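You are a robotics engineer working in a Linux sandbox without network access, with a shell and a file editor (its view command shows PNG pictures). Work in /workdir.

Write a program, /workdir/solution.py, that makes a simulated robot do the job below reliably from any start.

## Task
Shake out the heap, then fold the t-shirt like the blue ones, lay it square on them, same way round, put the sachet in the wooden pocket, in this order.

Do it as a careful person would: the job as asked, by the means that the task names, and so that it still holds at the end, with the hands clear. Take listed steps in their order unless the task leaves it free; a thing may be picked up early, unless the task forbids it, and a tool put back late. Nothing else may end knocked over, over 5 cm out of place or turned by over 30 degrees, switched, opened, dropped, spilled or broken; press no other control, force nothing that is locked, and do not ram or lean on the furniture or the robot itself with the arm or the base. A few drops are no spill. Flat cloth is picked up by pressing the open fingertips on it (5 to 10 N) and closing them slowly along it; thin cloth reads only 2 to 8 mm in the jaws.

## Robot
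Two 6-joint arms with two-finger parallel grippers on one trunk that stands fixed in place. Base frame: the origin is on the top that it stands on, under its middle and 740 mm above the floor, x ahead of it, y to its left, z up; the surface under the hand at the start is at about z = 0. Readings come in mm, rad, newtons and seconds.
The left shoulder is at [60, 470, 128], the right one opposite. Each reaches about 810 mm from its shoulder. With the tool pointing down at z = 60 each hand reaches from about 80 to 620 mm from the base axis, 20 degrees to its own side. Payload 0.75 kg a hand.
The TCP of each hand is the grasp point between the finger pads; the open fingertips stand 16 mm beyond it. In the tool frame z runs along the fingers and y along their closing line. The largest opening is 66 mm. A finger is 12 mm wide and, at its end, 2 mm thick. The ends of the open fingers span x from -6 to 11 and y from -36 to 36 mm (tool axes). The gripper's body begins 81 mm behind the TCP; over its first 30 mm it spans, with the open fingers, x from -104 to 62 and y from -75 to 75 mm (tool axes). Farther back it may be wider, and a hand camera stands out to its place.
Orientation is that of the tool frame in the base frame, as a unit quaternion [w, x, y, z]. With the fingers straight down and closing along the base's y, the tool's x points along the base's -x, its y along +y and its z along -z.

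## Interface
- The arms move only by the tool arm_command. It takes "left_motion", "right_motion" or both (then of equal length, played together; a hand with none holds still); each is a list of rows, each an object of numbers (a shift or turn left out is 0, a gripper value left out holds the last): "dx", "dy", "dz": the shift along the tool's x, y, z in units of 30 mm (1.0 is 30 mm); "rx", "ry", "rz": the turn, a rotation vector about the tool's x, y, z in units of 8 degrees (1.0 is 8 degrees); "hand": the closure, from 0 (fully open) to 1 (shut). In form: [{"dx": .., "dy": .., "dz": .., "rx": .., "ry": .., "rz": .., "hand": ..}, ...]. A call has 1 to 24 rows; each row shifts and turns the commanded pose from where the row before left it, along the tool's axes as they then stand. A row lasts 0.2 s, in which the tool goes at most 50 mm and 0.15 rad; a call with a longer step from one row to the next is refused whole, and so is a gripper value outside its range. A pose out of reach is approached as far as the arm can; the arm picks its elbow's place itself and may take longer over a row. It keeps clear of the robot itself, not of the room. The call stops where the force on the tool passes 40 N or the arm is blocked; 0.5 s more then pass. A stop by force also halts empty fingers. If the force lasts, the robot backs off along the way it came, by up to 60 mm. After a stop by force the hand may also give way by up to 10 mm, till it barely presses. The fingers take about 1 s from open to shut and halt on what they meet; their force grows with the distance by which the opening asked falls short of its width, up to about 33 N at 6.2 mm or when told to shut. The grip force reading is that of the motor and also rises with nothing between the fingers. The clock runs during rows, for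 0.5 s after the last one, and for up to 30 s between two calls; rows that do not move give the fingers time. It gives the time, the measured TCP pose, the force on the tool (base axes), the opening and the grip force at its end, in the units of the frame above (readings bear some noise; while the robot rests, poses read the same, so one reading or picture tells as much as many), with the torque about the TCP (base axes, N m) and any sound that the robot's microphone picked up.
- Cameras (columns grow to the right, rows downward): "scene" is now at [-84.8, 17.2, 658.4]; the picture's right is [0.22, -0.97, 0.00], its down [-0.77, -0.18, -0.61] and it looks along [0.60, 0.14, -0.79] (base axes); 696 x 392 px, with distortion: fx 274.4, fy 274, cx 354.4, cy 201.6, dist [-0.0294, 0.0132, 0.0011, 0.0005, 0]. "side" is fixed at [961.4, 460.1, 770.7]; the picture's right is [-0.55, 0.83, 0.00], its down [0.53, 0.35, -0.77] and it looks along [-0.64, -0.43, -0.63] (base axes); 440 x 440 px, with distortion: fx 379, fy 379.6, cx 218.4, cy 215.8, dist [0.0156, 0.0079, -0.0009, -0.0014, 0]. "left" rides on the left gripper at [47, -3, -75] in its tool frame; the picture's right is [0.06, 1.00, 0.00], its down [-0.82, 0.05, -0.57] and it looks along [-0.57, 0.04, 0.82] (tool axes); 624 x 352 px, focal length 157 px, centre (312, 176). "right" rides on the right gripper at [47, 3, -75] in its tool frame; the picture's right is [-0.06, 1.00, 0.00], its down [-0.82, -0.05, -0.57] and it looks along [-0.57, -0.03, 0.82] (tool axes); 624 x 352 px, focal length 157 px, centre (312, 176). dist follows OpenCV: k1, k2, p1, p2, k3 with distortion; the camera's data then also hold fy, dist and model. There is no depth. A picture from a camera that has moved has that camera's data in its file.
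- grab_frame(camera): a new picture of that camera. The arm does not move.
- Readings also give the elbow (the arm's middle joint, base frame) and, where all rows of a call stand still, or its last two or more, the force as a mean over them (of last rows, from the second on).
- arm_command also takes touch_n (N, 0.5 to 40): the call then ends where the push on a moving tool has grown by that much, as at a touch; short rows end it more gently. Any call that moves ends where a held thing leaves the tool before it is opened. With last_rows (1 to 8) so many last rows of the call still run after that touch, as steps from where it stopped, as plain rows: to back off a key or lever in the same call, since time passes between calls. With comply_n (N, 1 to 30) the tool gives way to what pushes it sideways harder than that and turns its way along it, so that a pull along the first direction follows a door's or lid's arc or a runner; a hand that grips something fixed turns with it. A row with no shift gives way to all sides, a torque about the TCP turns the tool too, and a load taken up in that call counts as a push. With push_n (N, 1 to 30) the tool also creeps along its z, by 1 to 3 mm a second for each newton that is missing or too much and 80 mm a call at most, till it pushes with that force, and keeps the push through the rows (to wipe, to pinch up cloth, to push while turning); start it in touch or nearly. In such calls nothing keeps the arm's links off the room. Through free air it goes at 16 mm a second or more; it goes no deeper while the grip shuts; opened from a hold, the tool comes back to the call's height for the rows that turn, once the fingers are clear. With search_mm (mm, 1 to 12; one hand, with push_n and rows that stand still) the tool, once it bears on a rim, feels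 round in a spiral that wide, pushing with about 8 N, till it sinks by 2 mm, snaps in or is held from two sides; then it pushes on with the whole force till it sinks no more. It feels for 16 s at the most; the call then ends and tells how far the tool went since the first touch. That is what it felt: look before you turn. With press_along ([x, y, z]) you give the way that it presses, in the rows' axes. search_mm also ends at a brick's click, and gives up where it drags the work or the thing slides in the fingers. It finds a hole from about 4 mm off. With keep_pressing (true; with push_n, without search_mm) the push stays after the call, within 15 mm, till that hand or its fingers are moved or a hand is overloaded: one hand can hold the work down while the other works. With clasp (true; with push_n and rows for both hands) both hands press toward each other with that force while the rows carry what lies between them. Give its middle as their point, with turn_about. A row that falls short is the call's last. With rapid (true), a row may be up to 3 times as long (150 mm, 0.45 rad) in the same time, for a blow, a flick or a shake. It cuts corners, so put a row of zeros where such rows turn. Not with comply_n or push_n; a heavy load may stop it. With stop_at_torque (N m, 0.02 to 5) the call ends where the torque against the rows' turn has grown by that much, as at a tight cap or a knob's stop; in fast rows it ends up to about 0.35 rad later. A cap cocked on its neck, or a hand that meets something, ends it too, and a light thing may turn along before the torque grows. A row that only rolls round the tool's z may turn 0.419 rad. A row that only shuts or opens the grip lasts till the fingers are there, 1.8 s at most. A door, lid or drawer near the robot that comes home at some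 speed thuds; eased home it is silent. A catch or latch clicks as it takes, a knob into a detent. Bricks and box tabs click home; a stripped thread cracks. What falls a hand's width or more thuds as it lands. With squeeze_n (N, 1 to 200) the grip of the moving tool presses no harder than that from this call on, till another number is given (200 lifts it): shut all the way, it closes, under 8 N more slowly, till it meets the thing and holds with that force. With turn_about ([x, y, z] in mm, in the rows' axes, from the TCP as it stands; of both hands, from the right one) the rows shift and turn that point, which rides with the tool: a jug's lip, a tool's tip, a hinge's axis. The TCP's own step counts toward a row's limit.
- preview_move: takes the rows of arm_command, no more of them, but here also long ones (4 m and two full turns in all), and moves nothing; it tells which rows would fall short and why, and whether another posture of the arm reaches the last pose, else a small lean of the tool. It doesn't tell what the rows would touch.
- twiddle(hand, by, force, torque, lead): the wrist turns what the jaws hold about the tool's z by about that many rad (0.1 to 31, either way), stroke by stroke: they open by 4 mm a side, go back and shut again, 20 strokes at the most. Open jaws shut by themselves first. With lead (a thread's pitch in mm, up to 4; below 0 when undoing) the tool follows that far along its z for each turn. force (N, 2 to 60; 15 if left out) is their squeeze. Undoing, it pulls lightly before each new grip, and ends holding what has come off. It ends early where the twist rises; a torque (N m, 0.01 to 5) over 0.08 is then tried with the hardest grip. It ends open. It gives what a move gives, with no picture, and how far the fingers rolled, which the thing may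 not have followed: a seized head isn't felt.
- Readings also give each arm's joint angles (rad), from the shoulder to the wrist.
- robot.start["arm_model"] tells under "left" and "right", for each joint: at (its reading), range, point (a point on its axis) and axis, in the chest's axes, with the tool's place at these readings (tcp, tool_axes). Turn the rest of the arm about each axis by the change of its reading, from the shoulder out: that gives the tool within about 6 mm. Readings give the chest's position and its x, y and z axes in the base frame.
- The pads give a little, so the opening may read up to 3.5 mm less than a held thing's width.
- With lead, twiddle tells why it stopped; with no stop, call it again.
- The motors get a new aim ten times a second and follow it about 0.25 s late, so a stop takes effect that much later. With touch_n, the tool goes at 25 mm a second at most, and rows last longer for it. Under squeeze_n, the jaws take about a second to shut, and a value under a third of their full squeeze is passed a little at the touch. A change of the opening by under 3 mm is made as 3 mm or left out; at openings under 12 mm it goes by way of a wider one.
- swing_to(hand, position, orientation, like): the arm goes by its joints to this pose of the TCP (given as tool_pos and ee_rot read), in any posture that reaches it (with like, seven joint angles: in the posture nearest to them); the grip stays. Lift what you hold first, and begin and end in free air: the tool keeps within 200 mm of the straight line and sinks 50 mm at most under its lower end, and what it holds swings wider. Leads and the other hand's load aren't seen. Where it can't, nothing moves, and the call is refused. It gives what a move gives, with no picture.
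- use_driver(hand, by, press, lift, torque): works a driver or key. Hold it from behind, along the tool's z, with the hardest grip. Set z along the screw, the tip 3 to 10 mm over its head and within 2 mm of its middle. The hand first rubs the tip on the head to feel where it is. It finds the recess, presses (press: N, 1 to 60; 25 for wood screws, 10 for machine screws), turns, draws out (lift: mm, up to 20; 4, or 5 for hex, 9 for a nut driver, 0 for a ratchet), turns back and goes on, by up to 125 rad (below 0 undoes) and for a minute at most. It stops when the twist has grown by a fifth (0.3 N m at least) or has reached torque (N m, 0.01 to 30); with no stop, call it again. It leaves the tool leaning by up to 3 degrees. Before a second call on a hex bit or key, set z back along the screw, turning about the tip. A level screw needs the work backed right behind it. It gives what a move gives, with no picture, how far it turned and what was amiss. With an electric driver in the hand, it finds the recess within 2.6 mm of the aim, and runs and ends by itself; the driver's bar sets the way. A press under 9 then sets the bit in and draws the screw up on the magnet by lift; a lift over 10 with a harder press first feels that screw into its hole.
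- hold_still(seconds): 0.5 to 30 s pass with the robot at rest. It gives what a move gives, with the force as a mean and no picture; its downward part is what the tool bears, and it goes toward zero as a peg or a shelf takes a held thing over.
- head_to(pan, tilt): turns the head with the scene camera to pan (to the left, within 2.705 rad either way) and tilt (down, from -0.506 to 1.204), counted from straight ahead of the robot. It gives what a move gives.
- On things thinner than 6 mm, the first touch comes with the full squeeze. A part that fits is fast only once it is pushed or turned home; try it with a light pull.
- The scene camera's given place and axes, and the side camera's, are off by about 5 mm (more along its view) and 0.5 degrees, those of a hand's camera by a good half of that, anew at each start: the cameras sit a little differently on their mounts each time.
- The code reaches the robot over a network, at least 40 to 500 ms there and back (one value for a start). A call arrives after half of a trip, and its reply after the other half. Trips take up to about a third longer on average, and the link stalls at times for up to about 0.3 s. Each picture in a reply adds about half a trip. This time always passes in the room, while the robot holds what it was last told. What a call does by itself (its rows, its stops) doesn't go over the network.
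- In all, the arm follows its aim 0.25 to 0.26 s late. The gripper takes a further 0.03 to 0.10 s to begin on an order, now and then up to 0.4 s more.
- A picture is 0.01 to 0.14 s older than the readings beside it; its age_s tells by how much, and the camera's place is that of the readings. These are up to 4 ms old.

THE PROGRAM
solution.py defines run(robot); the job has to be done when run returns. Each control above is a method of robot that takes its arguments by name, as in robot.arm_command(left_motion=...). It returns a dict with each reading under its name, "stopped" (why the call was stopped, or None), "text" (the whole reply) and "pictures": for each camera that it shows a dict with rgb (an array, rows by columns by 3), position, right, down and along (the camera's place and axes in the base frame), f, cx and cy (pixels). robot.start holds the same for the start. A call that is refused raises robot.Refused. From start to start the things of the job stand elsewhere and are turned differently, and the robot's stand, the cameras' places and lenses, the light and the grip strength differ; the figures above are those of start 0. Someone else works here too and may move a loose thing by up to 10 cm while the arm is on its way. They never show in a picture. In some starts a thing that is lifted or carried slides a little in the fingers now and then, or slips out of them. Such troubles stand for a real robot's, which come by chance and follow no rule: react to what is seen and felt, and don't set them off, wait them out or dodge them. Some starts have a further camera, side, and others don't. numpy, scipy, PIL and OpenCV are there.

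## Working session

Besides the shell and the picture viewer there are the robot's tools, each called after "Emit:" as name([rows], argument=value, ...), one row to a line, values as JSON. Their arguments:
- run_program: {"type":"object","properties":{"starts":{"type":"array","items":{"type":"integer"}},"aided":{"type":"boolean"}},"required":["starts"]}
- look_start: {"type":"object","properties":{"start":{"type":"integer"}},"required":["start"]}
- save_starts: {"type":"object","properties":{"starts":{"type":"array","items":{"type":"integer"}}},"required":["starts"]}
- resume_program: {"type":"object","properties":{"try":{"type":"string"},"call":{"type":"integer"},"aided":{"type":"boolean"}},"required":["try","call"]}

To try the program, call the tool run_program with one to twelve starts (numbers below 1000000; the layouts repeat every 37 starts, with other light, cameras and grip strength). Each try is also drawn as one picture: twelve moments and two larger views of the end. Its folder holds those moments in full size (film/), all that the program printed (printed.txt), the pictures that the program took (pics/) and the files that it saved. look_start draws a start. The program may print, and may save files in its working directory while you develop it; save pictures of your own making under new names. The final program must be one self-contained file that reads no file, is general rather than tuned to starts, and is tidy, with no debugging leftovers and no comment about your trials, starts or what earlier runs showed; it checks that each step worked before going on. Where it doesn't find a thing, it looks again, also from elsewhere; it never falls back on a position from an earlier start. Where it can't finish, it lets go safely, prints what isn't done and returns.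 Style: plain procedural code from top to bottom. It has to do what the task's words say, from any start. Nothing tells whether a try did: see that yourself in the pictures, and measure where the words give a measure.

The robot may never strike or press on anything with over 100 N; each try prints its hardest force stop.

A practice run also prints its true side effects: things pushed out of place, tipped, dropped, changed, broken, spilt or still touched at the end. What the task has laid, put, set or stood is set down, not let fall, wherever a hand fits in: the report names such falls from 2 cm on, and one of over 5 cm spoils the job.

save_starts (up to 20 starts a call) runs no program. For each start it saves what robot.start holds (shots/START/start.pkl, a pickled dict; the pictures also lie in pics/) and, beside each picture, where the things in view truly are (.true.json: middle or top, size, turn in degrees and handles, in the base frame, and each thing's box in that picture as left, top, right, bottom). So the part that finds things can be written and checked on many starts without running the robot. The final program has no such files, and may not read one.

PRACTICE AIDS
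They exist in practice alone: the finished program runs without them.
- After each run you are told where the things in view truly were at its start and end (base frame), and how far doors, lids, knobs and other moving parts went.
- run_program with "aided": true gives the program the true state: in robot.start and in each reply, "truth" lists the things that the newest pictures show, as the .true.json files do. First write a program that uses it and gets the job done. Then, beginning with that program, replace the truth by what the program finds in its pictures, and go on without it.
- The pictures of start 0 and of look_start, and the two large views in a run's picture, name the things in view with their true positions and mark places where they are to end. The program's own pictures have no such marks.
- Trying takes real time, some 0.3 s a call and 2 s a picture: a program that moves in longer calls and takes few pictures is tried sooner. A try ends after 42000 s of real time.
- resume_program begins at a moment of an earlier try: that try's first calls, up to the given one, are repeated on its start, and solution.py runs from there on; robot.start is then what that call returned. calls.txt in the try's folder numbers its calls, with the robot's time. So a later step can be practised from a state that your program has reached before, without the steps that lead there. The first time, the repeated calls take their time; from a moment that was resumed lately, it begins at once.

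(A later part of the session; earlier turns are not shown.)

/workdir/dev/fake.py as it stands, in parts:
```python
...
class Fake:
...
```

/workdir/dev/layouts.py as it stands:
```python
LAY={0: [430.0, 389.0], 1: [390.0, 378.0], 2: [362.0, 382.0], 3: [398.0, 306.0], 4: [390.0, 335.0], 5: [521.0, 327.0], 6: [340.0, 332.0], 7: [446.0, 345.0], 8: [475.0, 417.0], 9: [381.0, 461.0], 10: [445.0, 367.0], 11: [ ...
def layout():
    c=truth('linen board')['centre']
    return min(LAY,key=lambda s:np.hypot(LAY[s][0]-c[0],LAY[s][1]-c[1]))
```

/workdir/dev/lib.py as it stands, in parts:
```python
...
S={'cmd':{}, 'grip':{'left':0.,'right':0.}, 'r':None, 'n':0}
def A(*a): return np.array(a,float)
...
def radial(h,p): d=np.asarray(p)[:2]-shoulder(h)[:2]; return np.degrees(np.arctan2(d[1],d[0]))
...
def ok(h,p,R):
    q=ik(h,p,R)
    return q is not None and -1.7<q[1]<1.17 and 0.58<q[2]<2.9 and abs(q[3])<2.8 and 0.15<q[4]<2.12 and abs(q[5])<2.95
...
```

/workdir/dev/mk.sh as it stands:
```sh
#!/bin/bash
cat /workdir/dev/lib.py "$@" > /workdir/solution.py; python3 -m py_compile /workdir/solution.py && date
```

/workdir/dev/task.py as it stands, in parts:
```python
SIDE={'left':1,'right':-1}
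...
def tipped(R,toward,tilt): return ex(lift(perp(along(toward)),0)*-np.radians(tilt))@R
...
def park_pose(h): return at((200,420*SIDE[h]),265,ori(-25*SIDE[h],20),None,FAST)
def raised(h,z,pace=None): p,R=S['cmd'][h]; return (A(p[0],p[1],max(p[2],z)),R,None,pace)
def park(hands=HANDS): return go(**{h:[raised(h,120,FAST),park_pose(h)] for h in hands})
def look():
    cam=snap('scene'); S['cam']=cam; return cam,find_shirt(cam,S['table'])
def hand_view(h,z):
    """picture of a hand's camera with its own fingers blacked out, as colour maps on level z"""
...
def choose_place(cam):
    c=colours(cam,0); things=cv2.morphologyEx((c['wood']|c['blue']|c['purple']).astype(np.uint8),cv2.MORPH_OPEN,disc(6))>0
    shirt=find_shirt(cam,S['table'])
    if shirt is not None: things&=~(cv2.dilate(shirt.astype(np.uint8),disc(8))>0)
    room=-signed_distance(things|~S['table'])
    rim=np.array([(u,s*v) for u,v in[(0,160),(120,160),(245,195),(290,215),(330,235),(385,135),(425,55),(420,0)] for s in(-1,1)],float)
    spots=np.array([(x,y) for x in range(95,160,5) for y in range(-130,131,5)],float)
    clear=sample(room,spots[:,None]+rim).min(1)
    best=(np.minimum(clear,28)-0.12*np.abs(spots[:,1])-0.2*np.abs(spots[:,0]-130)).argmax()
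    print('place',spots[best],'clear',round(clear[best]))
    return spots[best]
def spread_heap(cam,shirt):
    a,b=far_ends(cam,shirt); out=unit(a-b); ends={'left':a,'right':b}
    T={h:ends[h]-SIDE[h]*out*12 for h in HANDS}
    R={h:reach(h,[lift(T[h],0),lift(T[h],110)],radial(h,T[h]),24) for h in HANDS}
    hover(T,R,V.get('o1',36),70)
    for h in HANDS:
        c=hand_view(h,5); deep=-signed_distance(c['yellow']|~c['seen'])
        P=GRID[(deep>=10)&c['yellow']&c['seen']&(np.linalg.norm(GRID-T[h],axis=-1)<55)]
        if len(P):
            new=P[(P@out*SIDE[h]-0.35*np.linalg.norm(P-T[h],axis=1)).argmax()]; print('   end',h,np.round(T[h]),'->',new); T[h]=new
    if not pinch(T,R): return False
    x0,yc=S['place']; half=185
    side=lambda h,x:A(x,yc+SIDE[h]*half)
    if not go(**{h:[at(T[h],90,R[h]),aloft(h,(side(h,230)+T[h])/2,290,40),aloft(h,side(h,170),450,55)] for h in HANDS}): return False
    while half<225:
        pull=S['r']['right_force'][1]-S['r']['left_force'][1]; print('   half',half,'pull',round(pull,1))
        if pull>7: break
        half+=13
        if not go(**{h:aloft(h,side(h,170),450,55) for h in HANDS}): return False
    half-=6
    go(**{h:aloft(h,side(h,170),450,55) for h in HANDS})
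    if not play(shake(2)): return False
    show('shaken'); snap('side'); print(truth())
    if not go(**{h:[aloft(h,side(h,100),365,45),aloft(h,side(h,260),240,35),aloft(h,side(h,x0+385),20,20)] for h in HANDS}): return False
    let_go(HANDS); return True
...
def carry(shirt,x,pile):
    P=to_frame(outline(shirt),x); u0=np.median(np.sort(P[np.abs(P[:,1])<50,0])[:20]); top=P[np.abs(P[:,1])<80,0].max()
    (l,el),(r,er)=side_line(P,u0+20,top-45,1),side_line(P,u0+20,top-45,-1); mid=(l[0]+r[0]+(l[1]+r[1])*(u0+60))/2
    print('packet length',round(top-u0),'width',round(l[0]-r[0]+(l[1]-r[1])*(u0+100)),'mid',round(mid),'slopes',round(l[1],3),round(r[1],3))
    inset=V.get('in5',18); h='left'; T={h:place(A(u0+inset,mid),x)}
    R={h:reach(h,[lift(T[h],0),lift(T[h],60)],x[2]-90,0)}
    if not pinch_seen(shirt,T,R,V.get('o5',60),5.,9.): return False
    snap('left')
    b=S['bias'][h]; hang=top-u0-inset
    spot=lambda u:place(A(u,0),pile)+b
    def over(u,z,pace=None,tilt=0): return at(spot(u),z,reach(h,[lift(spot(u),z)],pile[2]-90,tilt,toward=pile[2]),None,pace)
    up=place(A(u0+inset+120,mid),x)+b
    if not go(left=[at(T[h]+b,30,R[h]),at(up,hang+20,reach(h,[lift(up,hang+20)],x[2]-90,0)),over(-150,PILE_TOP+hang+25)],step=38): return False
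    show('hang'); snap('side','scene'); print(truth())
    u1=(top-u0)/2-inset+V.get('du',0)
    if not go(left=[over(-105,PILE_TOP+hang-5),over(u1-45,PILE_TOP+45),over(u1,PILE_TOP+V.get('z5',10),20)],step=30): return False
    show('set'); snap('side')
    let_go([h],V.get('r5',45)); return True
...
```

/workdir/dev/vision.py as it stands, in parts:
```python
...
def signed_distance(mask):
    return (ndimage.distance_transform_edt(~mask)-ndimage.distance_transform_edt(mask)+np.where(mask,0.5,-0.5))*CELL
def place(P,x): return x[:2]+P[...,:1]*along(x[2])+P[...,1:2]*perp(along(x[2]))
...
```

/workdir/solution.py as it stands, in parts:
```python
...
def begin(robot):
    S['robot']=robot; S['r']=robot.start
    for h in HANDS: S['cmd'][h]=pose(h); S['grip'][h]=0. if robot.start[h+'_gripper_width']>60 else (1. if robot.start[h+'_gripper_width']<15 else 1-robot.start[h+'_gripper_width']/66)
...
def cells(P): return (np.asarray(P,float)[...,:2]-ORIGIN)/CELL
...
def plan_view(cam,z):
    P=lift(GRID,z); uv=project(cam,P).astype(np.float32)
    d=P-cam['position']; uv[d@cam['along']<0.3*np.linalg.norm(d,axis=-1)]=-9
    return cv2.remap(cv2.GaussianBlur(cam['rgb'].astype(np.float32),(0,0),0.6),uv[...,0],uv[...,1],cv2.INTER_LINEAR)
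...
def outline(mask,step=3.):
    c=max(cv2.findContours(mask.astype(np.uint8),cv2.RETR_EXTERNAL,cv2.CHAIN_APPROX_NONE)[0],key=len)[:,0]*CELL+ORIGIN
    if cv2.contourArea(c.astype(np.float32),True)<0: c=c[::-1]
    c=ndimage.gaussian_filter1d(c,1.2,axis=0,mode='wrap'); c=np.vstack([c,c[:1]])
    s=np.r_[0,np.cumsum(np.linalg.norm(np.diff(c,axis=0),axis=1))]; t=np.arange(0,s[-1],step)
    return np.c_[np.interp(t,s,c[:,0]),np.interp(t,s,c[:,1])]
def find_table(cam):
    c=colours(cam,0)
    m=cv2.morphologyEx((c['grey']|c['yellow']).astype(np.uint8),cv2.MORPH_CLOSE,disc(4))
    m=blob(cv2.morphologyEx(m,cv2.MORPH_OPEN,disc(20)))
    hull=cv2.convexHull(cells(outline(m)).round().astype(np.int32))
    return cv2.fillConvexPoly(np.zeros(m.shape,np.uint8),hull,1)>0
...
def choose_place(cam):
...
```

```bash
cd /workdir; python3 - <<'E'
import re
s=open('dev/task.py').read()
s=s.replace("room=-signed_distance(things|~S['table'])","room=signed_distance(things|~S['table'])")
s=s.replace("""def raised(h,z,pace=None): p,R=S['cmd'][h]; return (A(p[0],p[1],max(p[2],z)),R,None,pace)""",
"""def raised(h,z,pace=None):
    p,R=S['cmd'][h]; p=A(p[0],p[1],max(p[2],z)); head=radial(h,p)
    for tilt in np.arange(0,45,3.):
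        if ok(h,p,tipped(R,head,tilt)): return (p,tipped(R,head,tilt),None,pace)
    return (p,R,None,pace)""")
open('dev/task.py','w').write(s)
E
dev/mk.sh dev/layouts.py dev/vision.py dev/task.py; python3 dev/dry.py 17 4 32 15 6 26 27 9 20 21 5 30
```

```text
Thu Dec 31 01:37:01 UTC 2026
place [130. -50.] clear 31
   end left [327. 158.] -> [328. 166.]
   end right [351. -56.] -> [358. -52.]
   half 185 pull 0.5
   half 198 pull 0.5
   half 211 pull 0.5
   half 224 pull 0.5


fold side 1 line 92.0 hem [ 20. 145.] sleeve [324. 216.]
fold side -1 line 92.0 hem [ 20. 145.] sleeve [324. 216.]
strip l [94.  0.] 0.0 r [-94.   0.] 0.0 ext [  0. -94.] [426.  94.]
fold hem {'left': array([12., 74.]), 'right': array([ 12., -74.])} line 198.0
packet length 230 width 188 mid 0 slopes 0.0 0.0

start 17 times [24. 43. 64. 76. 93.] calls 41
place [125. -50.] clear 28
   end left [183.  91.] -> [204.  82.]
   end right [359. -39.] -> [374. -30.]
   half 185 pull 0.5
   half 198 pull 0.5
   half 211 pull 0.5
   half 224 pull 0.5


fold side 1 line 92.0 hem [ 19. 145.] sleeve [325. 216.]
fold side -1 line 92.0 hem [ 19. 145.] sleeve [325. 216.]
strip l [94.  0.] 0.0 r [-94.   0.] 0.0 ext [ -1. -94.] [425.  94.]
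fold hem {'left': array([11., 74.]), 'right': array([ 11., -74.])} line 197.0
packet length 230 width 188 mid 0 slopes 0.0 0.0

start 4 times [24. 43. 65. 76. 93.] calls 41
place [130.  -5.] clear 31
   end left [403. 118.] -> [404. 128.]
   half 185 pull -0.5
   half 198 pull -0.5
   half 211 pull -0.5
   half 224 pull -0.5


fold side 1 line 92.0 hem [ 20. 144.] sleeve [324. 217.]
fold side -1 line 92.0 hem [ 20. 146.] sleeve [324. 217.]
strip l [93.  0.] 0.0 r [-95.   0.] 0.0 ext [  0. -94.] [426.  94.]
fold hem {'left': array([12., 74.]), 'right': array([ 12., -74.])} line 198.0
packet length 230 width 188 mid -1 slopes 0.0 0.0

start 32 times [24. 43. 65. 76. 93.] calls 41
place [130. -50.] clear 28
   end left [295. 131.] -> [276. 124.]
   end right [364. -74.] -> [364. -90.]
   half 185 pull 0.6
   half 198 pull 0.6
   half 211 pull 0.6
   half 224 pull 0.6


fold side 1 line 92.0 hem [ 20. 145.] sleeve [326. 214.]
fold side -1 line 92.0 hem [ 20. 145.] sleeve [326. 214.]
strip l [94.  0.] 0.0 r [-94.   0.] 0.0 ext [  0. -94.] [426.  94.]
fold hem {'left': array([12., 74.]), 'right': array([ 12., -74.])} line 198.0
packet length 230 width 188 mid 0 slopes 0.0 0.0

start 15 times [24. 42. 63. 74. 91.] calls 41
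place [ 95. -30.] clear 21
   end left [220. 118.] -> [196. 104.]
   end right [377. -33.] -> [362. -42.]
   half 185 pull 1.3
   half 198 pull 1.3
   half 211 pull 1.3
   half 224 pull 1.3


fold side 1 line 92.0 hem [ 21. 145.] sleeve [323. 216.]
fold side -1 line 92.0 hem [ 21. 145.] sleeve [323. 216.]
strip l [94.  0.] 0.0 r [-94.   0.] 0.0 ext [  1. -94.] [425.  94.]
fold hem {'left': array([13., 74.]), 'right': array([ 13., -74.])} line 197.0
packet length 228 width 188 mid 0 slopes 0.0 0.0

start 6 times [24. 42. 64. 75. 91.] calls 41
place [130. -95.] clear 28
   end left [353.  74.] -> [342.  72.]
   end right [ 439. -122.] -> [ 418. -122.]
   half 185 pull 0.6
   half 198 pull 0.6
   half 211 pull 0.6
   half 224 pull 0.6
   no reach right [[ 170. -332.  450.]]
   unreachable? right [ 160. -344.  451.] [-2.24376736e+00 -1.04904083e+00  2.16466472e+00 -3.14159265e+00
  2.73878010e+00 -9.39550499e-17]

   no reach right [[ 100. -326.  365.]]
   unreachable? right [  96. -341.  366.] [-1.84174318e+00 -1.04834204e+00  2.46275396e+00  3.14159265e+00
  3.03756813e+00 -9.18747960e-16]

fold side 1 line 92.0 hem [ 20. 146.] sleeve [324. 217.]
fold side -1 line 92.0 hem [ 20. 144.] sleeve [324. 217.]
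strip l [95.  0.] 0.0 r [-93.   0.] 0.0 ext [  0. -94.] [426.  94.]
fold hem {'left': array([18., 74.]), 'right': array([ 18., -74.])} line 198.0
packet length 230 width 188 mid 1 slopes 0.0 0.0
   no reach left [[464. -94. 232.]]
   unreachable? left [464. -81. 242.] None

start 26 times [27. 46. 68. 79. 96.] calls 41
place [130.   0.] clear 51
   end left [449. 227.] -> [446. 222.]
   half 185 pull 0.4
   half 198 pull 0.4
   half 211 pull 0.4
   half 224 pull 0.4


fold side 1 line 92.0 hem [ 20. 145.] sleeve [324. 218.]
fold side -1 line 92.0 hem [ 20. 145.] sleeve [324. 218.]
strip l [94.  0.] 0.0 r [-94.   0.] 0.0 ext [  0. -94.] [426.  94.]
fold hem {'left': array([12., 74.]), 'right': array([ 12., -74.])} line 198.0
packet length 230 width 188 mid 0 slopes 0.0 0.0

start 27 times [25. 44. 66. 77. 94.] calls 41
place [155.  95.] clear 16
   end left [361. 252.] -> [342. 226.]
   half 185 pull 0.6
   half 198 pull 0.6
   half 211 pull 0.6
   half 224 pull 0.6
   no reach left [[170. 332. 450.]]
   unreachable? left [160. 344. 451.] [ 2.24376736e+00 -1.04904083e+00  2.16466472e+00  3.14159265e+00
  2.73878010e+00  9.39550499e-17]

   no reach left [[100. 326. 365.]]
   unreachable? left [ 96. 341. 366.] [ 1.84174318e+00 -1.04834204e+00  2.46275396e+00 -3.14159265e+00
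  3.03756813e+00  9.18747960e-16]

   no reach right [[640. -46. 440.]]
   unreachable? right [627. -56. 441.] [ 6.31023537e-01  6.38413283e-01  5.27820314e-01  8.26604600e-16
  4.56922607e-01 -4.89828819e-16]
fold side 1 line 92.0 hem [ 21. 144.] sleeve [323. 217.]
fold side -1 line 92.0 hem [ 21. 146.] sleeve [323. 217.]
   no reach right [[478. 128.   0.]
 [478. 128.  70.]]
strip l [93.  0.] 0.0 r [-95.   0.] 0.0 ext [  1. -94.] [425.  94.]
fold hem {'left': array([13., 74.]), 'right': array([ 13., -74.])} line 197.0
packet length 228 width 188 mid -1 slopes 0.0 0.0

start 9 times [27. 46. 68. 79. 96.] calls 41
place [130.   0.] clear 65
   end left [389. 205.] -> [372. 202.]
   half 185 pull 0.3
   half 198 pull 0.3
   half 211 pull 0.3
   half 224 pull 0.3


fold side 1 line 92.0 hem [ 26. 145.] sleeve [324. 218.]
fold side -1 line 92.0 hem [ 26. 145.] sleeve [324. 218.]
strip l [94.  0.] 0.0 r [-94.   0.] 0.0 ext [  0. -94.] [426.  94.]
fold hem {'left': array([12., 74.]), 'right': array([ 12., -74.])} line 198.0
packet length 230 width 188 mid 0 slopes 0.0 0.0

start 20 times [25. 44. 66. 77. 94.] calls 41
place [130. -65.] clear 31
   end left [301. 158.] -> [280. 150.]
   end right [397. -33.] -> [392. -48.]
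   half 185 pull 0.1
   half 198 pull 0.1
   half 211 pull 0.1
   half 224 pull 0.1


fold side 1 line 92.0 hem [ 20. 144.] sleeve [324. 217.]
fold side -1 line 92.0 hem [ 20. 146.] sleeve [324. 217.]
strip l [93.  0.] 0.0 r [-95.   0.] 0.0 ext [  0. -94.] [426.  94.]
fold hem {'left': array([ 6., 74.]), 'right': array([  6., -74.])} line 198.0
packet length 230 width 188 mid -1 slopes 0.0 0.0

start 21 times [24. 43. 64. 75. 92.] calls 41
place [130. -55.] clear 28
   half 185 pull -1.0
   half 198 pull -1.0
   half 211 pull -1.0
   half 224 pull -1.0


fold side 1 line 92.0 hem [ 20. 146.] sleeve [324. 217.]
fold side -1 line 92.0 hem [ 20. 144.] sleeve [324. 217.]
strip l [95.  0.] 0.0 r [-93.   0.] 0.0 ext [  0. -94.] [426.  94.]
fold hem {'left': array([12., 74.]), 'right': array([ 12., -74.])} line 198.0
packet length 230 width 188 mid 1 slopes 0.0 0.0

start 5 times [25. 43. 65. 76. 93.] calls 41
place [105. 100.] clear 29
   end left [386. 262.] -> [388. 268.]
   end right [367.  42.] -> [354.  64.]
   half 185 pull 1.1
   half 198 pull 1.1
   half 211 pull 1.1
   half 224 pull 1.1
   no reach left [[170. 337. 450.]]
   unreachable? left [160. 349. 451.] [ 2.26182542e+00 -1.03665601e+00  2.16277737e+00 -3.14159265e+00
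  2.74927757e+00  2.78255037e-15]

   no reach left [[100. 331. 365.]]
   unreachable? left [ 96. 346. 366.] [ 1.85099532e+00 -1.02812890e+00  2.45807654e+00  3.14159265e+00
  3.05310384e+00 -3.86899403e-15]

fold side 1 line 92.0 hem [ 19. 145.] sleeve [325. 218.]
fold side -1 line 92.0 hem [ 19. 145.] sleeve [325. 218.]
strip l [94.  0.] 0.0 r [-94.   0.] 0.0 ext [ -1. -94.] [425.  94.]
fold hem {'left': array([11., 74.]), 'right': array([ 11., -74.])} line 197.0
packet length 230 width 188 mid 0 slopes 0.0 0.0

start 30 times [27. 46. 68. 79. 96.] calls 41
```

```bash
cd /workdir; python3 - <<'E'
s=open('dev/task.py').read()
s=s.replace("side=lambda h,x:A(x,yc+SIDE[h]*half)\n","side=lambda h,x:A(x,np.interp(x,[170,420],[np.clip(yc,-35,35),yc])+SIDE[h]*half)\n")
s=s.replace("-0.12*np.abs(spots[:,1])","-0.12*np.abs(spots[:,1])-0.15*np.maximum(spots[:,1],0)")
s=s.replace("up=place(A(u0+inset+120,mid),x)+b","up=place(A(u0+inset+50,mid),x)+b")
open('dev/task.py','w').write(s)
E
dev/mk.sh dev/layouts.py dev/vision.py dev/task.py; python3 dev/dry.py 17 4 32 15 6 26 27 9 20 21 5 30 | grep -E "place|reach|start"
```

```text
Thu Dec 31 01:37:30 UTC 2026
place [130. -50.] clear 31
start 17 times [24. 43. 64. 76. 93.] calls 41
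place [125. -50.] clear 28
start 4 times [24. 43. 65. 76. 93.] calls 41
place [130.  -5.] clear 31
start 32 times [24. 43. 65. 76. 93.] calls 41
place [130. -50.] clear 28
start 15 times [24. 42. 63. 74. 91.] calls 41
place [ 95. -30.] clear 21
start 6 times [24. 42. 64. 75. 91.] calls 41
place [130. -95.] clear 28
start 26 times [24. 43. 65. 76. 94.] calls 41
place [130.   0.] clear 51
start 27 times [25. 44. 66. 77. 94.] calls 41
place [155.  95.] clear 16
   no reach right [[640. -46. 440.]]
   unreachable? right [627. -56. 441.] [ 6.31023537e-01  6.38413283e-01  5.27820314e-01  8.26604600e-16
   no reach right [[478. 128.   0.]
start 9 times [25. 44. 66. 77. 93.] calls 41
place [130.   0.] clear 65
start 20 times [25. 44. 66. 77. 94.] calls 41
place [130. -65.] clear 31
start 21 times [24. 43. 64. 75. 92.] calls 41
place [130. -55.] clear 28
start 5 times [25. 43. 65. 76. 93.] calls 41
place [95. 85.] clear 27
start 30 times [24. 43. 65. 76. 94.] calls 41
```

```bash
cd /workdir; cat dev/tv.py; cat > dev/t4.py <<'E'
import sys; sys.path.insert(0,'/workdir/dev')
from fake import *
import cv2
spec=importlib.util.spec_from_file_location('sol','/workdir/solution.py'); m=importlib.util.module_from_spec(spec); spec.loader.exec_module(m)
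ims=[]
for n in map(int,sys.argv[1:]):
    f=Fake(n); m.begin(f); cam=f.start['pictures']['scene']; m.S['table']=m.find_table(cam); p=m.choose_place(cam)
    im=m.plan_view(cam,0).clip(0,255).astype(np.uint8).copy()
    half=[(0,158),(248,158),(245,195),(330,235),(385,135),(425,55),(412,0)]; poly=np.array(half+[(a,-b) for a,b in half[::-1]])+p
    cv2.polylines(im,[m.cells(poly).astype(np.int32)],True,(255,0,0),1)
    cv2.polylines(im,[m.cells(m.outline(m.S['table'])).astype(np.int32)],True,(0,255,0),1)
    ims.append(np.ascontiguousarray(im.transpose(1,0,2)[::-1,::-1]))
while len(ims)%2: ims.append(ims[0]*0)
cv2.imwrite('/workdir/view/m.png',np.vstack([np.hstack(ims[i:i+2]) for i in range(0,len(ims),2)])[...,::-1])
E
python3 dev/t4.py 9 6 30 26
```

```text
"""tv.py [-s size] [-c cams] [-k last] runs... : one row per run; scene pictures as top views"""
import sys, glob, json, os, argparse, numpy as np, cv2
sys.path.insert(0,'/workdir/dev')
from lib import *
def load(f):
    c=json.load(open(f[:-4]+'.json')); c={k:(np.array(v,float) if isinstance(v,list) else v) for k,v in c.items()}
    c['rgb']=cv2.imread(f)[:,:,::-1].copy(); return c
if __name__=='__main__':
    ap=argparse.ArgumentParser(); ap.add_argument('-s',type=int,default=330); ap.add_argument('-c',default='scene,side'); ap.add_argument('-k',default=':'); ap.add_argument('-o',default='view/m.png'); ap.add_argument('-w',type=int,default=99)
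    ap.add_argument('-b',default='20,680,-420,420'); ap.add_argument('--raw',action='store_true'); ap.add_argument('runs',nargs='+'); a=ap.parse_args()
    b=list(map(float,a.b.split(','))); rows=[]
    for r in a.runs:
        fs=[f for f in sorted(glob.glob(f'{r}/pics/*.png')) if '/000_' not in f and f[:-4].split('_')[-1] in a.c.split(',')]
        fs=eval(f'fs[{a.k}]') if ':' in a.k else [fs[int(i)] for i in a.k.split(',') if -len(fs)<=int(i)<len(fs)]
        row=[]
        for f in fs:
            c=load(f); im=top(c,5,(b[0],b[1]),(b[2],b[3]),(b[1]-b[0])/a.s) if 'scene' in f and not a.raw and c['along'][2]<-0.7 else c['rgb']
            im=cv2.resize(im,(int(im.shape[1]*a.s/im.shape[0]),a.s),interpolation=cv2.INTER_AREA)[:,:,::-1].copy()
            cv2.putText(im,r.rstrip('/').split('start')[-1]+':'+os.path.basename(f)[:3],(4,16),0,0.55,(0,0,255),2); row.append(im)
        for i in range(0,len(row),a.w): rows.append(np.hstack(row[i:i+a.w]))
    if len(rows)>4 and max(r.shape[1] for r in rows)<1000:
        W=max(r.shape[1] for r in rows); k=2000//W; rows=[np.pad(r,((0,0),(0,W-r.shape[1]),(0,0))) for r in rows]; rows=[np.hstack(rows[i:i+k]) for i in range(0,len(rows),k)]
    W=max(r.shape[1] for r in rows)
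    cv2.imwrite(a.o,np.vstack([np.pad(r,((0,0),(0,W-r.shape[1]),(0,0))) for r in rows]))
place [155.  95.] clear 16
place [ 95. -30.] clear 21
place [95. 85.] clear 27
place [130. -95.] clear 28
```

View /workdir/view/m.png

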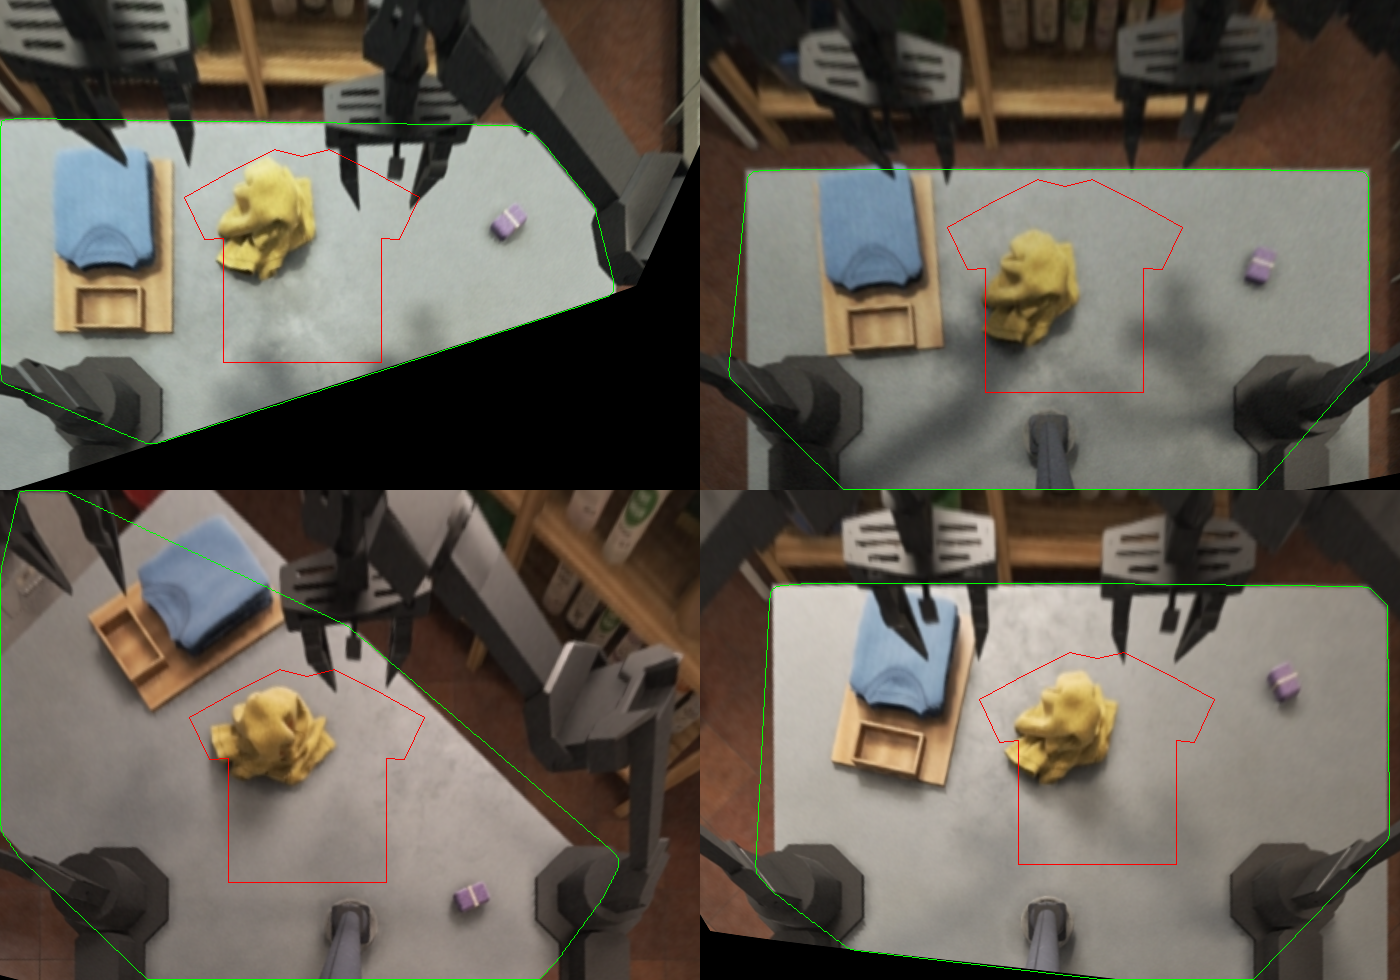

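Emit:
run_program(starts=[17,4,32,15,6,26,27,9,20,21,5,30], aided=true)

```text
start 17: the program ran to its end; ended at 146 s after 70 calls; force stops 0; side effects: none; picture: runs/007_start17/film.png
truly, at the start (base frame, mm): yellow t-shirt middle [327.0, 45.0, 32.0], its own corners (two of the hem, then the upper outer ends) [[402.0, 19.0, 1.0], [332.0, 39.0, 1.0], [318.0, 155.0, 1.0], [348.0, -47.0, 1.0]], the middle of its top edge [258.0, 97.0, 5.0], 21% lying open; sachet middle [435.0, -394.0, 11.0], turned 35.0 degrees; wooden pocket top [259.0, 370.0, 8.0], turned 80.0 degrees; folded blue t-shirt middle [433.0, 337.0, 39.0], turned 81.0 degrees; linen board middle [386.0, 348.0, 13.0], turned 80.0 degrees; folded blue t-shirt middle [433.0, 348.0, 18.0], turned 79.0 degrees
truly, at the end (base frame, mm): yellow t-shirt middle [441.0, 337.0, 72.0], its own corners (two of the hem, then the upper outer ends) [[366.0, 268.0, 52.0], [391.0, 395.0, 72.0], [425.0, 420.0, 66.0], [416.0, 309.0, 87.0]], the middle of its top edge [327.0, 381.0, 50.0], 20% lying open; sachet middle [435.0, -394.0, 11.0], turned 35.0 degrees; wooden pocket top [259.0, 370.0, 8.0], turned 80.0 degrees; linen board middle [386.0, 348.0, 13.0], turned 80.0 degrees; folded blue t-shirt middle [433.0, 337.0, 39.0], turned 81.0 degrees; folded blue t-shirt middle [433.0, 348.0, 18.0], turned 79.0 degrees
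err=[4.  5.2 9.3] ang=[ 1.6 -0.8  0.1] F=[0.9, -0.5, 10.2] w=7.6 g=12.7
[over] t=119.5 stop=None
    l p=[459.5  21.7  33.5] err=[-4.1  0.2  3.6] ang=[ 0.3  0.4 -0.4] F=[-5.6, 4.9, 2.0] w=6.1 g=13.6
    r p=[450.5 -91.4  34.5] err=[-2.7  0.5  4.6] ang=[0.2 0.2 0.4] F=[-3.8, -2.9, 2.3] w=7.0 g=11.7
{'name': 'yellow t-shirt', 'centre': [409.0, -42.0, 20.0], 'corners': [[315.0, -96.0, 19.0], [530.0, -104.0, 2.0], [534.0, 1.0, 6.0], [324.0, 26.0, 22.0]], 'top_z': 66.0, 'own_corners': [[480.0, -119.0, 27.0], [499.0, 1.0, 15.0], [435.0, 29.0, 4.0], [407.0, -72.0, 14.0]], 'lies_open': 0.21, 'neck': [518.0, -50.0, 2.0]}
pile [422.12408541 336.49638185  -8.01968933] {'name': 'folded blue t-shirt', 'centre': [433.0, 337.0, 39.0], 'size': [189.0, 229.0, 21.0], 'yaw': 81.0, 'tilt': 0, 'foot_top_z': [29.0, 50.0]}
packet length 210 width 137 mid 2 slopes 0.025 0.014
   match left [-2.  0.] miss 98 of 2769
[down] t=129.4 stop=None
    l p=[336.8 -35.6  23.7] err=[ 2.2 -2.9 10.3] ang=[-0.7 -0.9 -0.1] F=[2.3, -4.4, 9.5] w=59.9 g=0.0
    r p=[ 194.4 -422.9  278.5] err=[-0.6 -0.6 -1.5] ang=[ 0.5  0.2 -0.2] F=[0.7, 0.9, -2.4] w=30.1 g=0.0
[pinch] t=131.9 stop=None
    l p=[339.7 -34.8  23.5] err=[ 5.1 -2.1  9.4] ang=[-1.  -1.  -0.1] F=[2.8, -4.8, 9.8] w=10.3 g=22.4
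    r p=[ 194.5 -422.8  279. ] err=[-0.5 -0.5 -1. ] ang=[ 0.5  0.1 -0.2] F=[0.1, 1.8, -1.3] w=30.1 g=0.1
[hang] t=136.7 stop=None
    l p=[276.  353.4 280.1] err=[ 4.4 -4.  -2.6] ang=[-0.4  0.3  0.2] F=[4.3, -2.0, 2.1] w=9.5 g=20.6
    r p=[ 194.4 -422.9  279.5] err=[-0.6 -0.6 -0.5] ang=[ 0.5 -0.1 -0.2] F=[0.4, 0.6, -1.5] w=30.1 g=0.0
{'name': 'yellow t-shirt', 'centre': [276.0, 351.0, 192.0], 'corners': [[241.0, 380.0, 188.0], [230.0, 289.0, 224.0], [356.0, 306.0, 132.0], [307.0, 433.0, 164.0]], 'top_z': 293.0, 'own_corners': [[299.0, 283.0, 98.0], [287.0, 395.0, 104.0], [293.0, 423.0, 162.0], [258.0, 320.0, 182.0]], 'lies_open': 0.1, 'neck': [238.0, 368.0, 67.0]}
[set] t=141.1 stop=None
    l p=[502.1 322.8  80.9] err=[-4.  -1.6  4.9] ang=[-0.3  0.3  0.2] F=[-8.7, 1.8, 4.9] w=10.1 g=21.6
    r p=[ 194.4 -423.1  279.8] err=[-0.6 -0.8 -0.2] ang=[ 0.5 -0.1 -0.2] F=[1.1, 0.4, 0.0] w=30.1 g=0.1
{'name': 'yellow t-shirt', 'centre': [441.0, 337.0, 72.0], 'corners': [[306.0, 332.0, 43.0], [508.0, 262.0, 75.0], [527.0, 385.0, 75.0], [325.0, 419.0, 57.0]], 'top_z': 113.0, 'own_corners': [[366.0, 268.0, 52.0], [391.0, 395.0, 72.0], [425.0, 420.0, 66.0], [416.0, 309.0, 87.0]], 'lies_open': 0.2, 'neck': [327.0, 381.0, 50.0]}

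start 4: the program ran to its end; ended at 78 s after 40 calls; force stops 0; side effects: none; picture: runs/007_start4/film.png
truly, at the start (base frame, mm): yellow t-shirt middle [271.0, 15.0, 32.0], its own corners (two of the hem, then the upper outer ends) [[341.0, 52.0, 1.0], [279.0, 15.0, 1.0], [185.0, 84.0, 1.0], [353.0, -32.0, 1.0]], the middle of its top edge [185.0, 1.0, 5.0], 20% lying open; sachet middle [401.0, -437.0, 11.0], turned -6.0 degrees; wooden pocket top [261.0, 345.0, 8.0], turned 86.0 degrees; folded blue t-shirt middle [438.0, 328.0, 39.0], turned 86.0 degrees; linen board middle [390.0, 335.0, 13.0], turned 86.0 degrees; folded blue t-shirt middle [437.0, 337.0, 18.0], turned 85.0 degrees
truly, at the end (base frame, mm): yellow t-shirt middle [325.0, -41.0, 7.0], its own corners (two of the hem, then the upper outer ends) [[130.0, -185.0, 2.0], [118.0, 71.0, 10.0], [389.0, 99.0, 8.0], [380.0, -188.0, 1.0]], the middle of its top edge [522.0, -29.0, 2.0], 81% lying open; sachet middle [401.0, -437.0, 11.0], turned -6.0 degrees; wooden pocket top [261.0, 345.0, 8.0], turned 86.0 degrees; linen board middle [390.0, 335.0, 13.0], turned 86.0 degrees; folded blue t-shirt middle [438.0, 328.0, 39.0], turned 86.0 degrees; folded blue t-shirt middle [437.0, 337.0, 18.0], turned 85.0 degrees
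17.76893614905435), 'cover': 0.9988003969192505, 'area': np.float64(131064.0), 'hem': np.float64(4.037655566541763), 'span': (np.float64(-192.4423984051175), np.float64(193.7708894275676))} {'name': 'yellow t-shirt', 'centre': [349.0, -50.0, 6.0], 'corners': [[143.0, 91.0, 14.0], [137.0, -197.0, 2.0], [504.0, -196.0, 8.0], [496.0, 120.0, 8.0]], 'top_z': 31.0, 'own_corners': [[137.0, -197.0, 2.0], [134.0, 82.0, 9.0], [424.0, 101.0, 7.0], [403.0, -193.0, 1.0]], 'lies_open': 0.84, 'neck': [546.0, -48.0, 2.0]}
   match left [ 6. -4.] miss 32 of 2432
   match right [ 8. 22.] miss 45 of 2477
[down] t=60.7 stop=None
    l p=[157.9  66.9  21.8] err=[ 3.8 -4.7  8.9] ang=[-1.2 -0.9 -0. ] F=[1.4, -0.3, 10.5] w=35.0 g=0.0
    r p=[ 153.  -162.    21.5] err=[2.4 4.2 7.3] ang=[ 1.  -0.9  0.1] F=[0.2, 0.9, 4.4] w=35.0 g=0.1
[pinch] t=63.1 stop=None
    l p=[155.5  67.2  21.2] err=[ 1.4 -4.4  6.6] ang=[-1.  -0.7  0.1] F=[-0.3, -1.9, 5.5] w=3.8 g=32.2
    r p=[ 153.9 -158.9   20.8] err=[ 3.3  7.3 10.6] ang=[ 2.1 -1.2 -0.1] F=[1.3, 0.3, 14.7] w=3.8 g=31.9
[shaken] t=69.8 stop=None
    l p=[441.2  69.3 538.4] err=[-4.2  3.4 -1. ] ang=[-0.1 -0.2 -0.1] F=[-5.5, 5.5, -8.5] w=3.8 g=32.3
    r p=[ 441.8 -160.3  540.1] err=[-4.4 -3.9  0.2] ang=[ 0.3 -0.1  0.1] F=[-4.2, -4.0, -6.8] w=3.8 g=31.9
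{'name': 'yellow t-shirt', 'centre': [465.0, -56.0, 351.0], 'corners': [[434.0, 99.0, 227.0], [426.0, -166.0, 517.0], [498.0, -183.0, 203.0], [487.0, 78.0, 229.0]], 'top_z': 554.0, 'own_corners': [[430.0, -154.0, 505.0], [439.0, 53.0, 524.0], [446.0, 89.0, 228.0], [423.0, -130.0, 225.0]], 'lies_open': 0.14, 'neck': [490.0, -57.0, 161.0]}
[laid] t=74.7 stop=None
    l p=[144.1  56.8  32.3] err=[ 4.1 -2.1  8.8] ang=[-0.8 -0.8  0.3] F=[1.0, -1.8, 2.7] w=3.8 g=31.6
    r p=[ 145.3 -147.5   30. ] err=[3.3 3.4 6.5] ang=[ 1.1 -0.7 -0.6] F=[0.7, 2.0, 1.8] w=3.4 g=31.7
state {'frame': array([116.14351704, -52.50742651,   2.80356421]), 'width': np.float64(301.074754230001), 'length': np.float64(410.44539990171063), 'cover': 0.9959775805473328, 'area': np.float64(124176.0), 'hem': np.float64(6.140185509041068), 'span': (np.float64(-194.05089428267638), np.float64(187.01496303308662))} {'name': 'yellow t-shirt', 'centre': [325.0, -41.0, 7.0], 'corners': [[123.0, 82.0, 3.0], [130.0, -185.0, 22.0], [478.0, -175.0, 12.0], [468.0, 126.0, 6.0]], 'top_z': 33.0, 'own_corners': [[130.0, -185.0, 2.0], [118.0, 71.0, 10.0], [389.0, 99.0, 8.0], [380.0, -188.0, 1.0]], 'lies_open': 0.81, 'neck': [522.0, -29.0, 2.0]}

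start 32: the program ran to its end; ended at 129 s after 81 calls; force stops 0; side effects: none; picture: runs/007_start32/film.png
truly, at the start (base frame, mm): yellow t-shirt middle [434.0, 15.0, 32.0], its own corners (two of the hem, then the upper outer ends) [[513.0, 11.0, 1.0], [440.0, 11.0, 1.0], [396.0, 119.0, 1.0], [480.0, -68.0, 1.0]], the middle of its top edge [353.0, 47.0, 5.0], 21% lying open; sachet middle [429.0, -399.0, 11.0], turned -73.0 degrees; wooden pocket top [287.0, 387.0, 8.0], turned 89.0 degrees; folded blue t-shirt middle [464.0, 381.0, 39.0], turned 89.0 degrees; linen board middle [416.0, 384.0, 13.0], turned 89.0 degrees; folded blue t-shirt middle [463.0, 387.0, 18.0], turned 88.0 degrees
truly, at the end (base frame, mm): yellow t-shirt middle [464.0, 373.0, 70.0], its own corners (two of the hem, then the upper outer ends) [[418.0, 328.0, 51.0], [396.0, 426.0, 60.0], [317.0, 418.0, 47.0], [450.0, 283.0, 75.0]], the middle of its top edge [393.0, 384.0, 56.0], 24% lying open; sachet middle [429.0, -399.0, 11.0], turned -73.0 degrees; wooden pocket top [287.0, 387.0, 8.0], turned 89.0 degrees; linen board middle [416.0, 384.0, 13.0], turned 89.0 degrees; folded blue t-shirt middle [465.0, 381.0, 39.0], turned 89.0 degrees; folded blue t-shirt middle [463.0, 387.0, 18.0], turned 88.0 degrees
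[ 1.7 -1.1 -0.3] F=[1.8, -0.7, 9.7] w=2.8 g=14.5
[over] t=107.5 stop=None
    l p=[463.1  75.4  35.1] err=[-2.8 -0.7  5.2] ang=[-0.1  0.3 -0.2] F=[-2.4, 2.6, 1.2] w=4.7 g=15.1
    r p=[490.1 -41.6  34.5] err=[-1.4  1.1  4.6] ang=[-0.3  0.5  0.3] F=[-6.5, -3.7, 1.8] w=2.8 g=14.8
{'name': 'yellow t-shirt', 'centre': [406.0, 10.0, 16.0], 'corners': [[308.0, 68.0, 12.0], [314.0, -72.0, 5.0], [531.0, -37.0, 2.0], [530.0, 72.0, 4.0]], 'top_z': 52.0, 'own_corners': [[503.0, -28.0, 27.0], [499.0, 83.0, 20.0], [438.0, 102.0, 5.0], [439.0, -94.0, 2.0]], 'lies_open': 0.25, 'neck': [517.0, 17.0, 2.0]}
pile [4.53497607e+02 3.73119040e+02 3.97702153e-01] {'name': 'folded blue t-shirt', 'centre': [464.0, 381.0, 39.0], 'size': [189.0, 229.0, 21.0], 'yaw': 89.0, 'tilt': 0, 'foot_top_z': [29.0, 50.0]}
packet length 215 width 184 mid 3 slopes 0.149 -0.055
   match left [6. 2.] miss 64 of 2828
[down] t=114.9 stop=None
    l p=[3.369e+02 3.000e-01 2.290e+01] err=[ 2.1 -2.2  9.1] ang=[-0.5 -0.5  0.1] F=[0.4, -1.3, 2.6] w=59.8 g=0.0
    r p=[ 198.5 -419.9  280.2] err=[3.5 2.4 0.2] ang=[ 1.  -0.4 -0.1] F=[2.3, 1.4, 1.5] w=29.8 g=0.0
[pinch] t=118.1 stop=None
    l p=[3.414e+02 2.000e-01 1.770e+01] err=[ 6.6 -2.3 13.2] ang=[-1.2 -1.1  0.1] F=[2.4, 1.1, 10.6] w=9.3 g=14.6
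    r p=[ 198.2 -420.   280. ] err=[ 3.2  2.3 -0. ] ang=[ 1.  -0.3 -0.1] F=[1.2, 1.0, 0.9] w=29.8 g=0.0
[hang] t=122.4 stop=None
    l p=[311.4 371.  284.6] err=[ 1.9 -3.1 -3. ] ang=[-0.8  0.5 -0.2] F=[3.6, -1.4, 2.2] w=7.8 g=15.7
    r p=[ 197.7 -420.5  279.8] err=[ 2.7  1.8 -0.2] ang=[ 0.9 -0.2 -0.1] F=[1.6, 1.6, -0.6] w=29.8 g=0.0
{'name': 'yellow t-shirt', 'centre': [309.0, 371.0, 180.0], 'corners': [[254.0, 292.0, 182.0], [368.0, 294.0, 153.0], [376.0, 456.0, 156.0], [274.0, 460.0, 61.0]], 'top_z': 304.0, 'own_corners': [[327.0, 312.0, 117.0], [340.0, 406.0, 78.0], [278.0, 438.0, 35.0], [260.0, 298.0, 174.0]], 'lies_open': 0.14, 'neck': [330.0, 379.0, 95.0]}
[set] t=125.6 stop=None
    l p=[545.2 372.4  79.2] err=[-3.6 -3.3  3.2] ang=[-0.9  0.4 -0.2] F=[-7.8, 1.5, 2.1] w=8.1 g=17.1
    r p=[ 197.5 -420.6  279.8] err=[ 2.5  1.7 -0.2] ang=[ 0.9 -0.2 -0.1] F=[1.4, -1.4, 0.8] w=29.8 g=0.2
{'name': 'yellow t-shirt', 'centre': [464.0, 373.0, 70.0], 'corners': [[308.0, 428.0, 43.0], [456.0, 275.0, 69.0], [563.0, 314.0, 83.0], [501.0, 457.0, 62.0]], 'top_z': 108.0, 'own_corners': [[418.0, 328.0, 51.0], [396.0, 426.0, 60.0], [317.0, 418.0, 47.0], [450.0, 283.0, 75.0]], 'lies_open': 0.24, 'neck': [393.0, 384.0, 56.0]}

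start 15: the program ran to its end; ended at 116 s after 70 calls; force stops 0; side effects: none; picture: runs/007_start15/film.png
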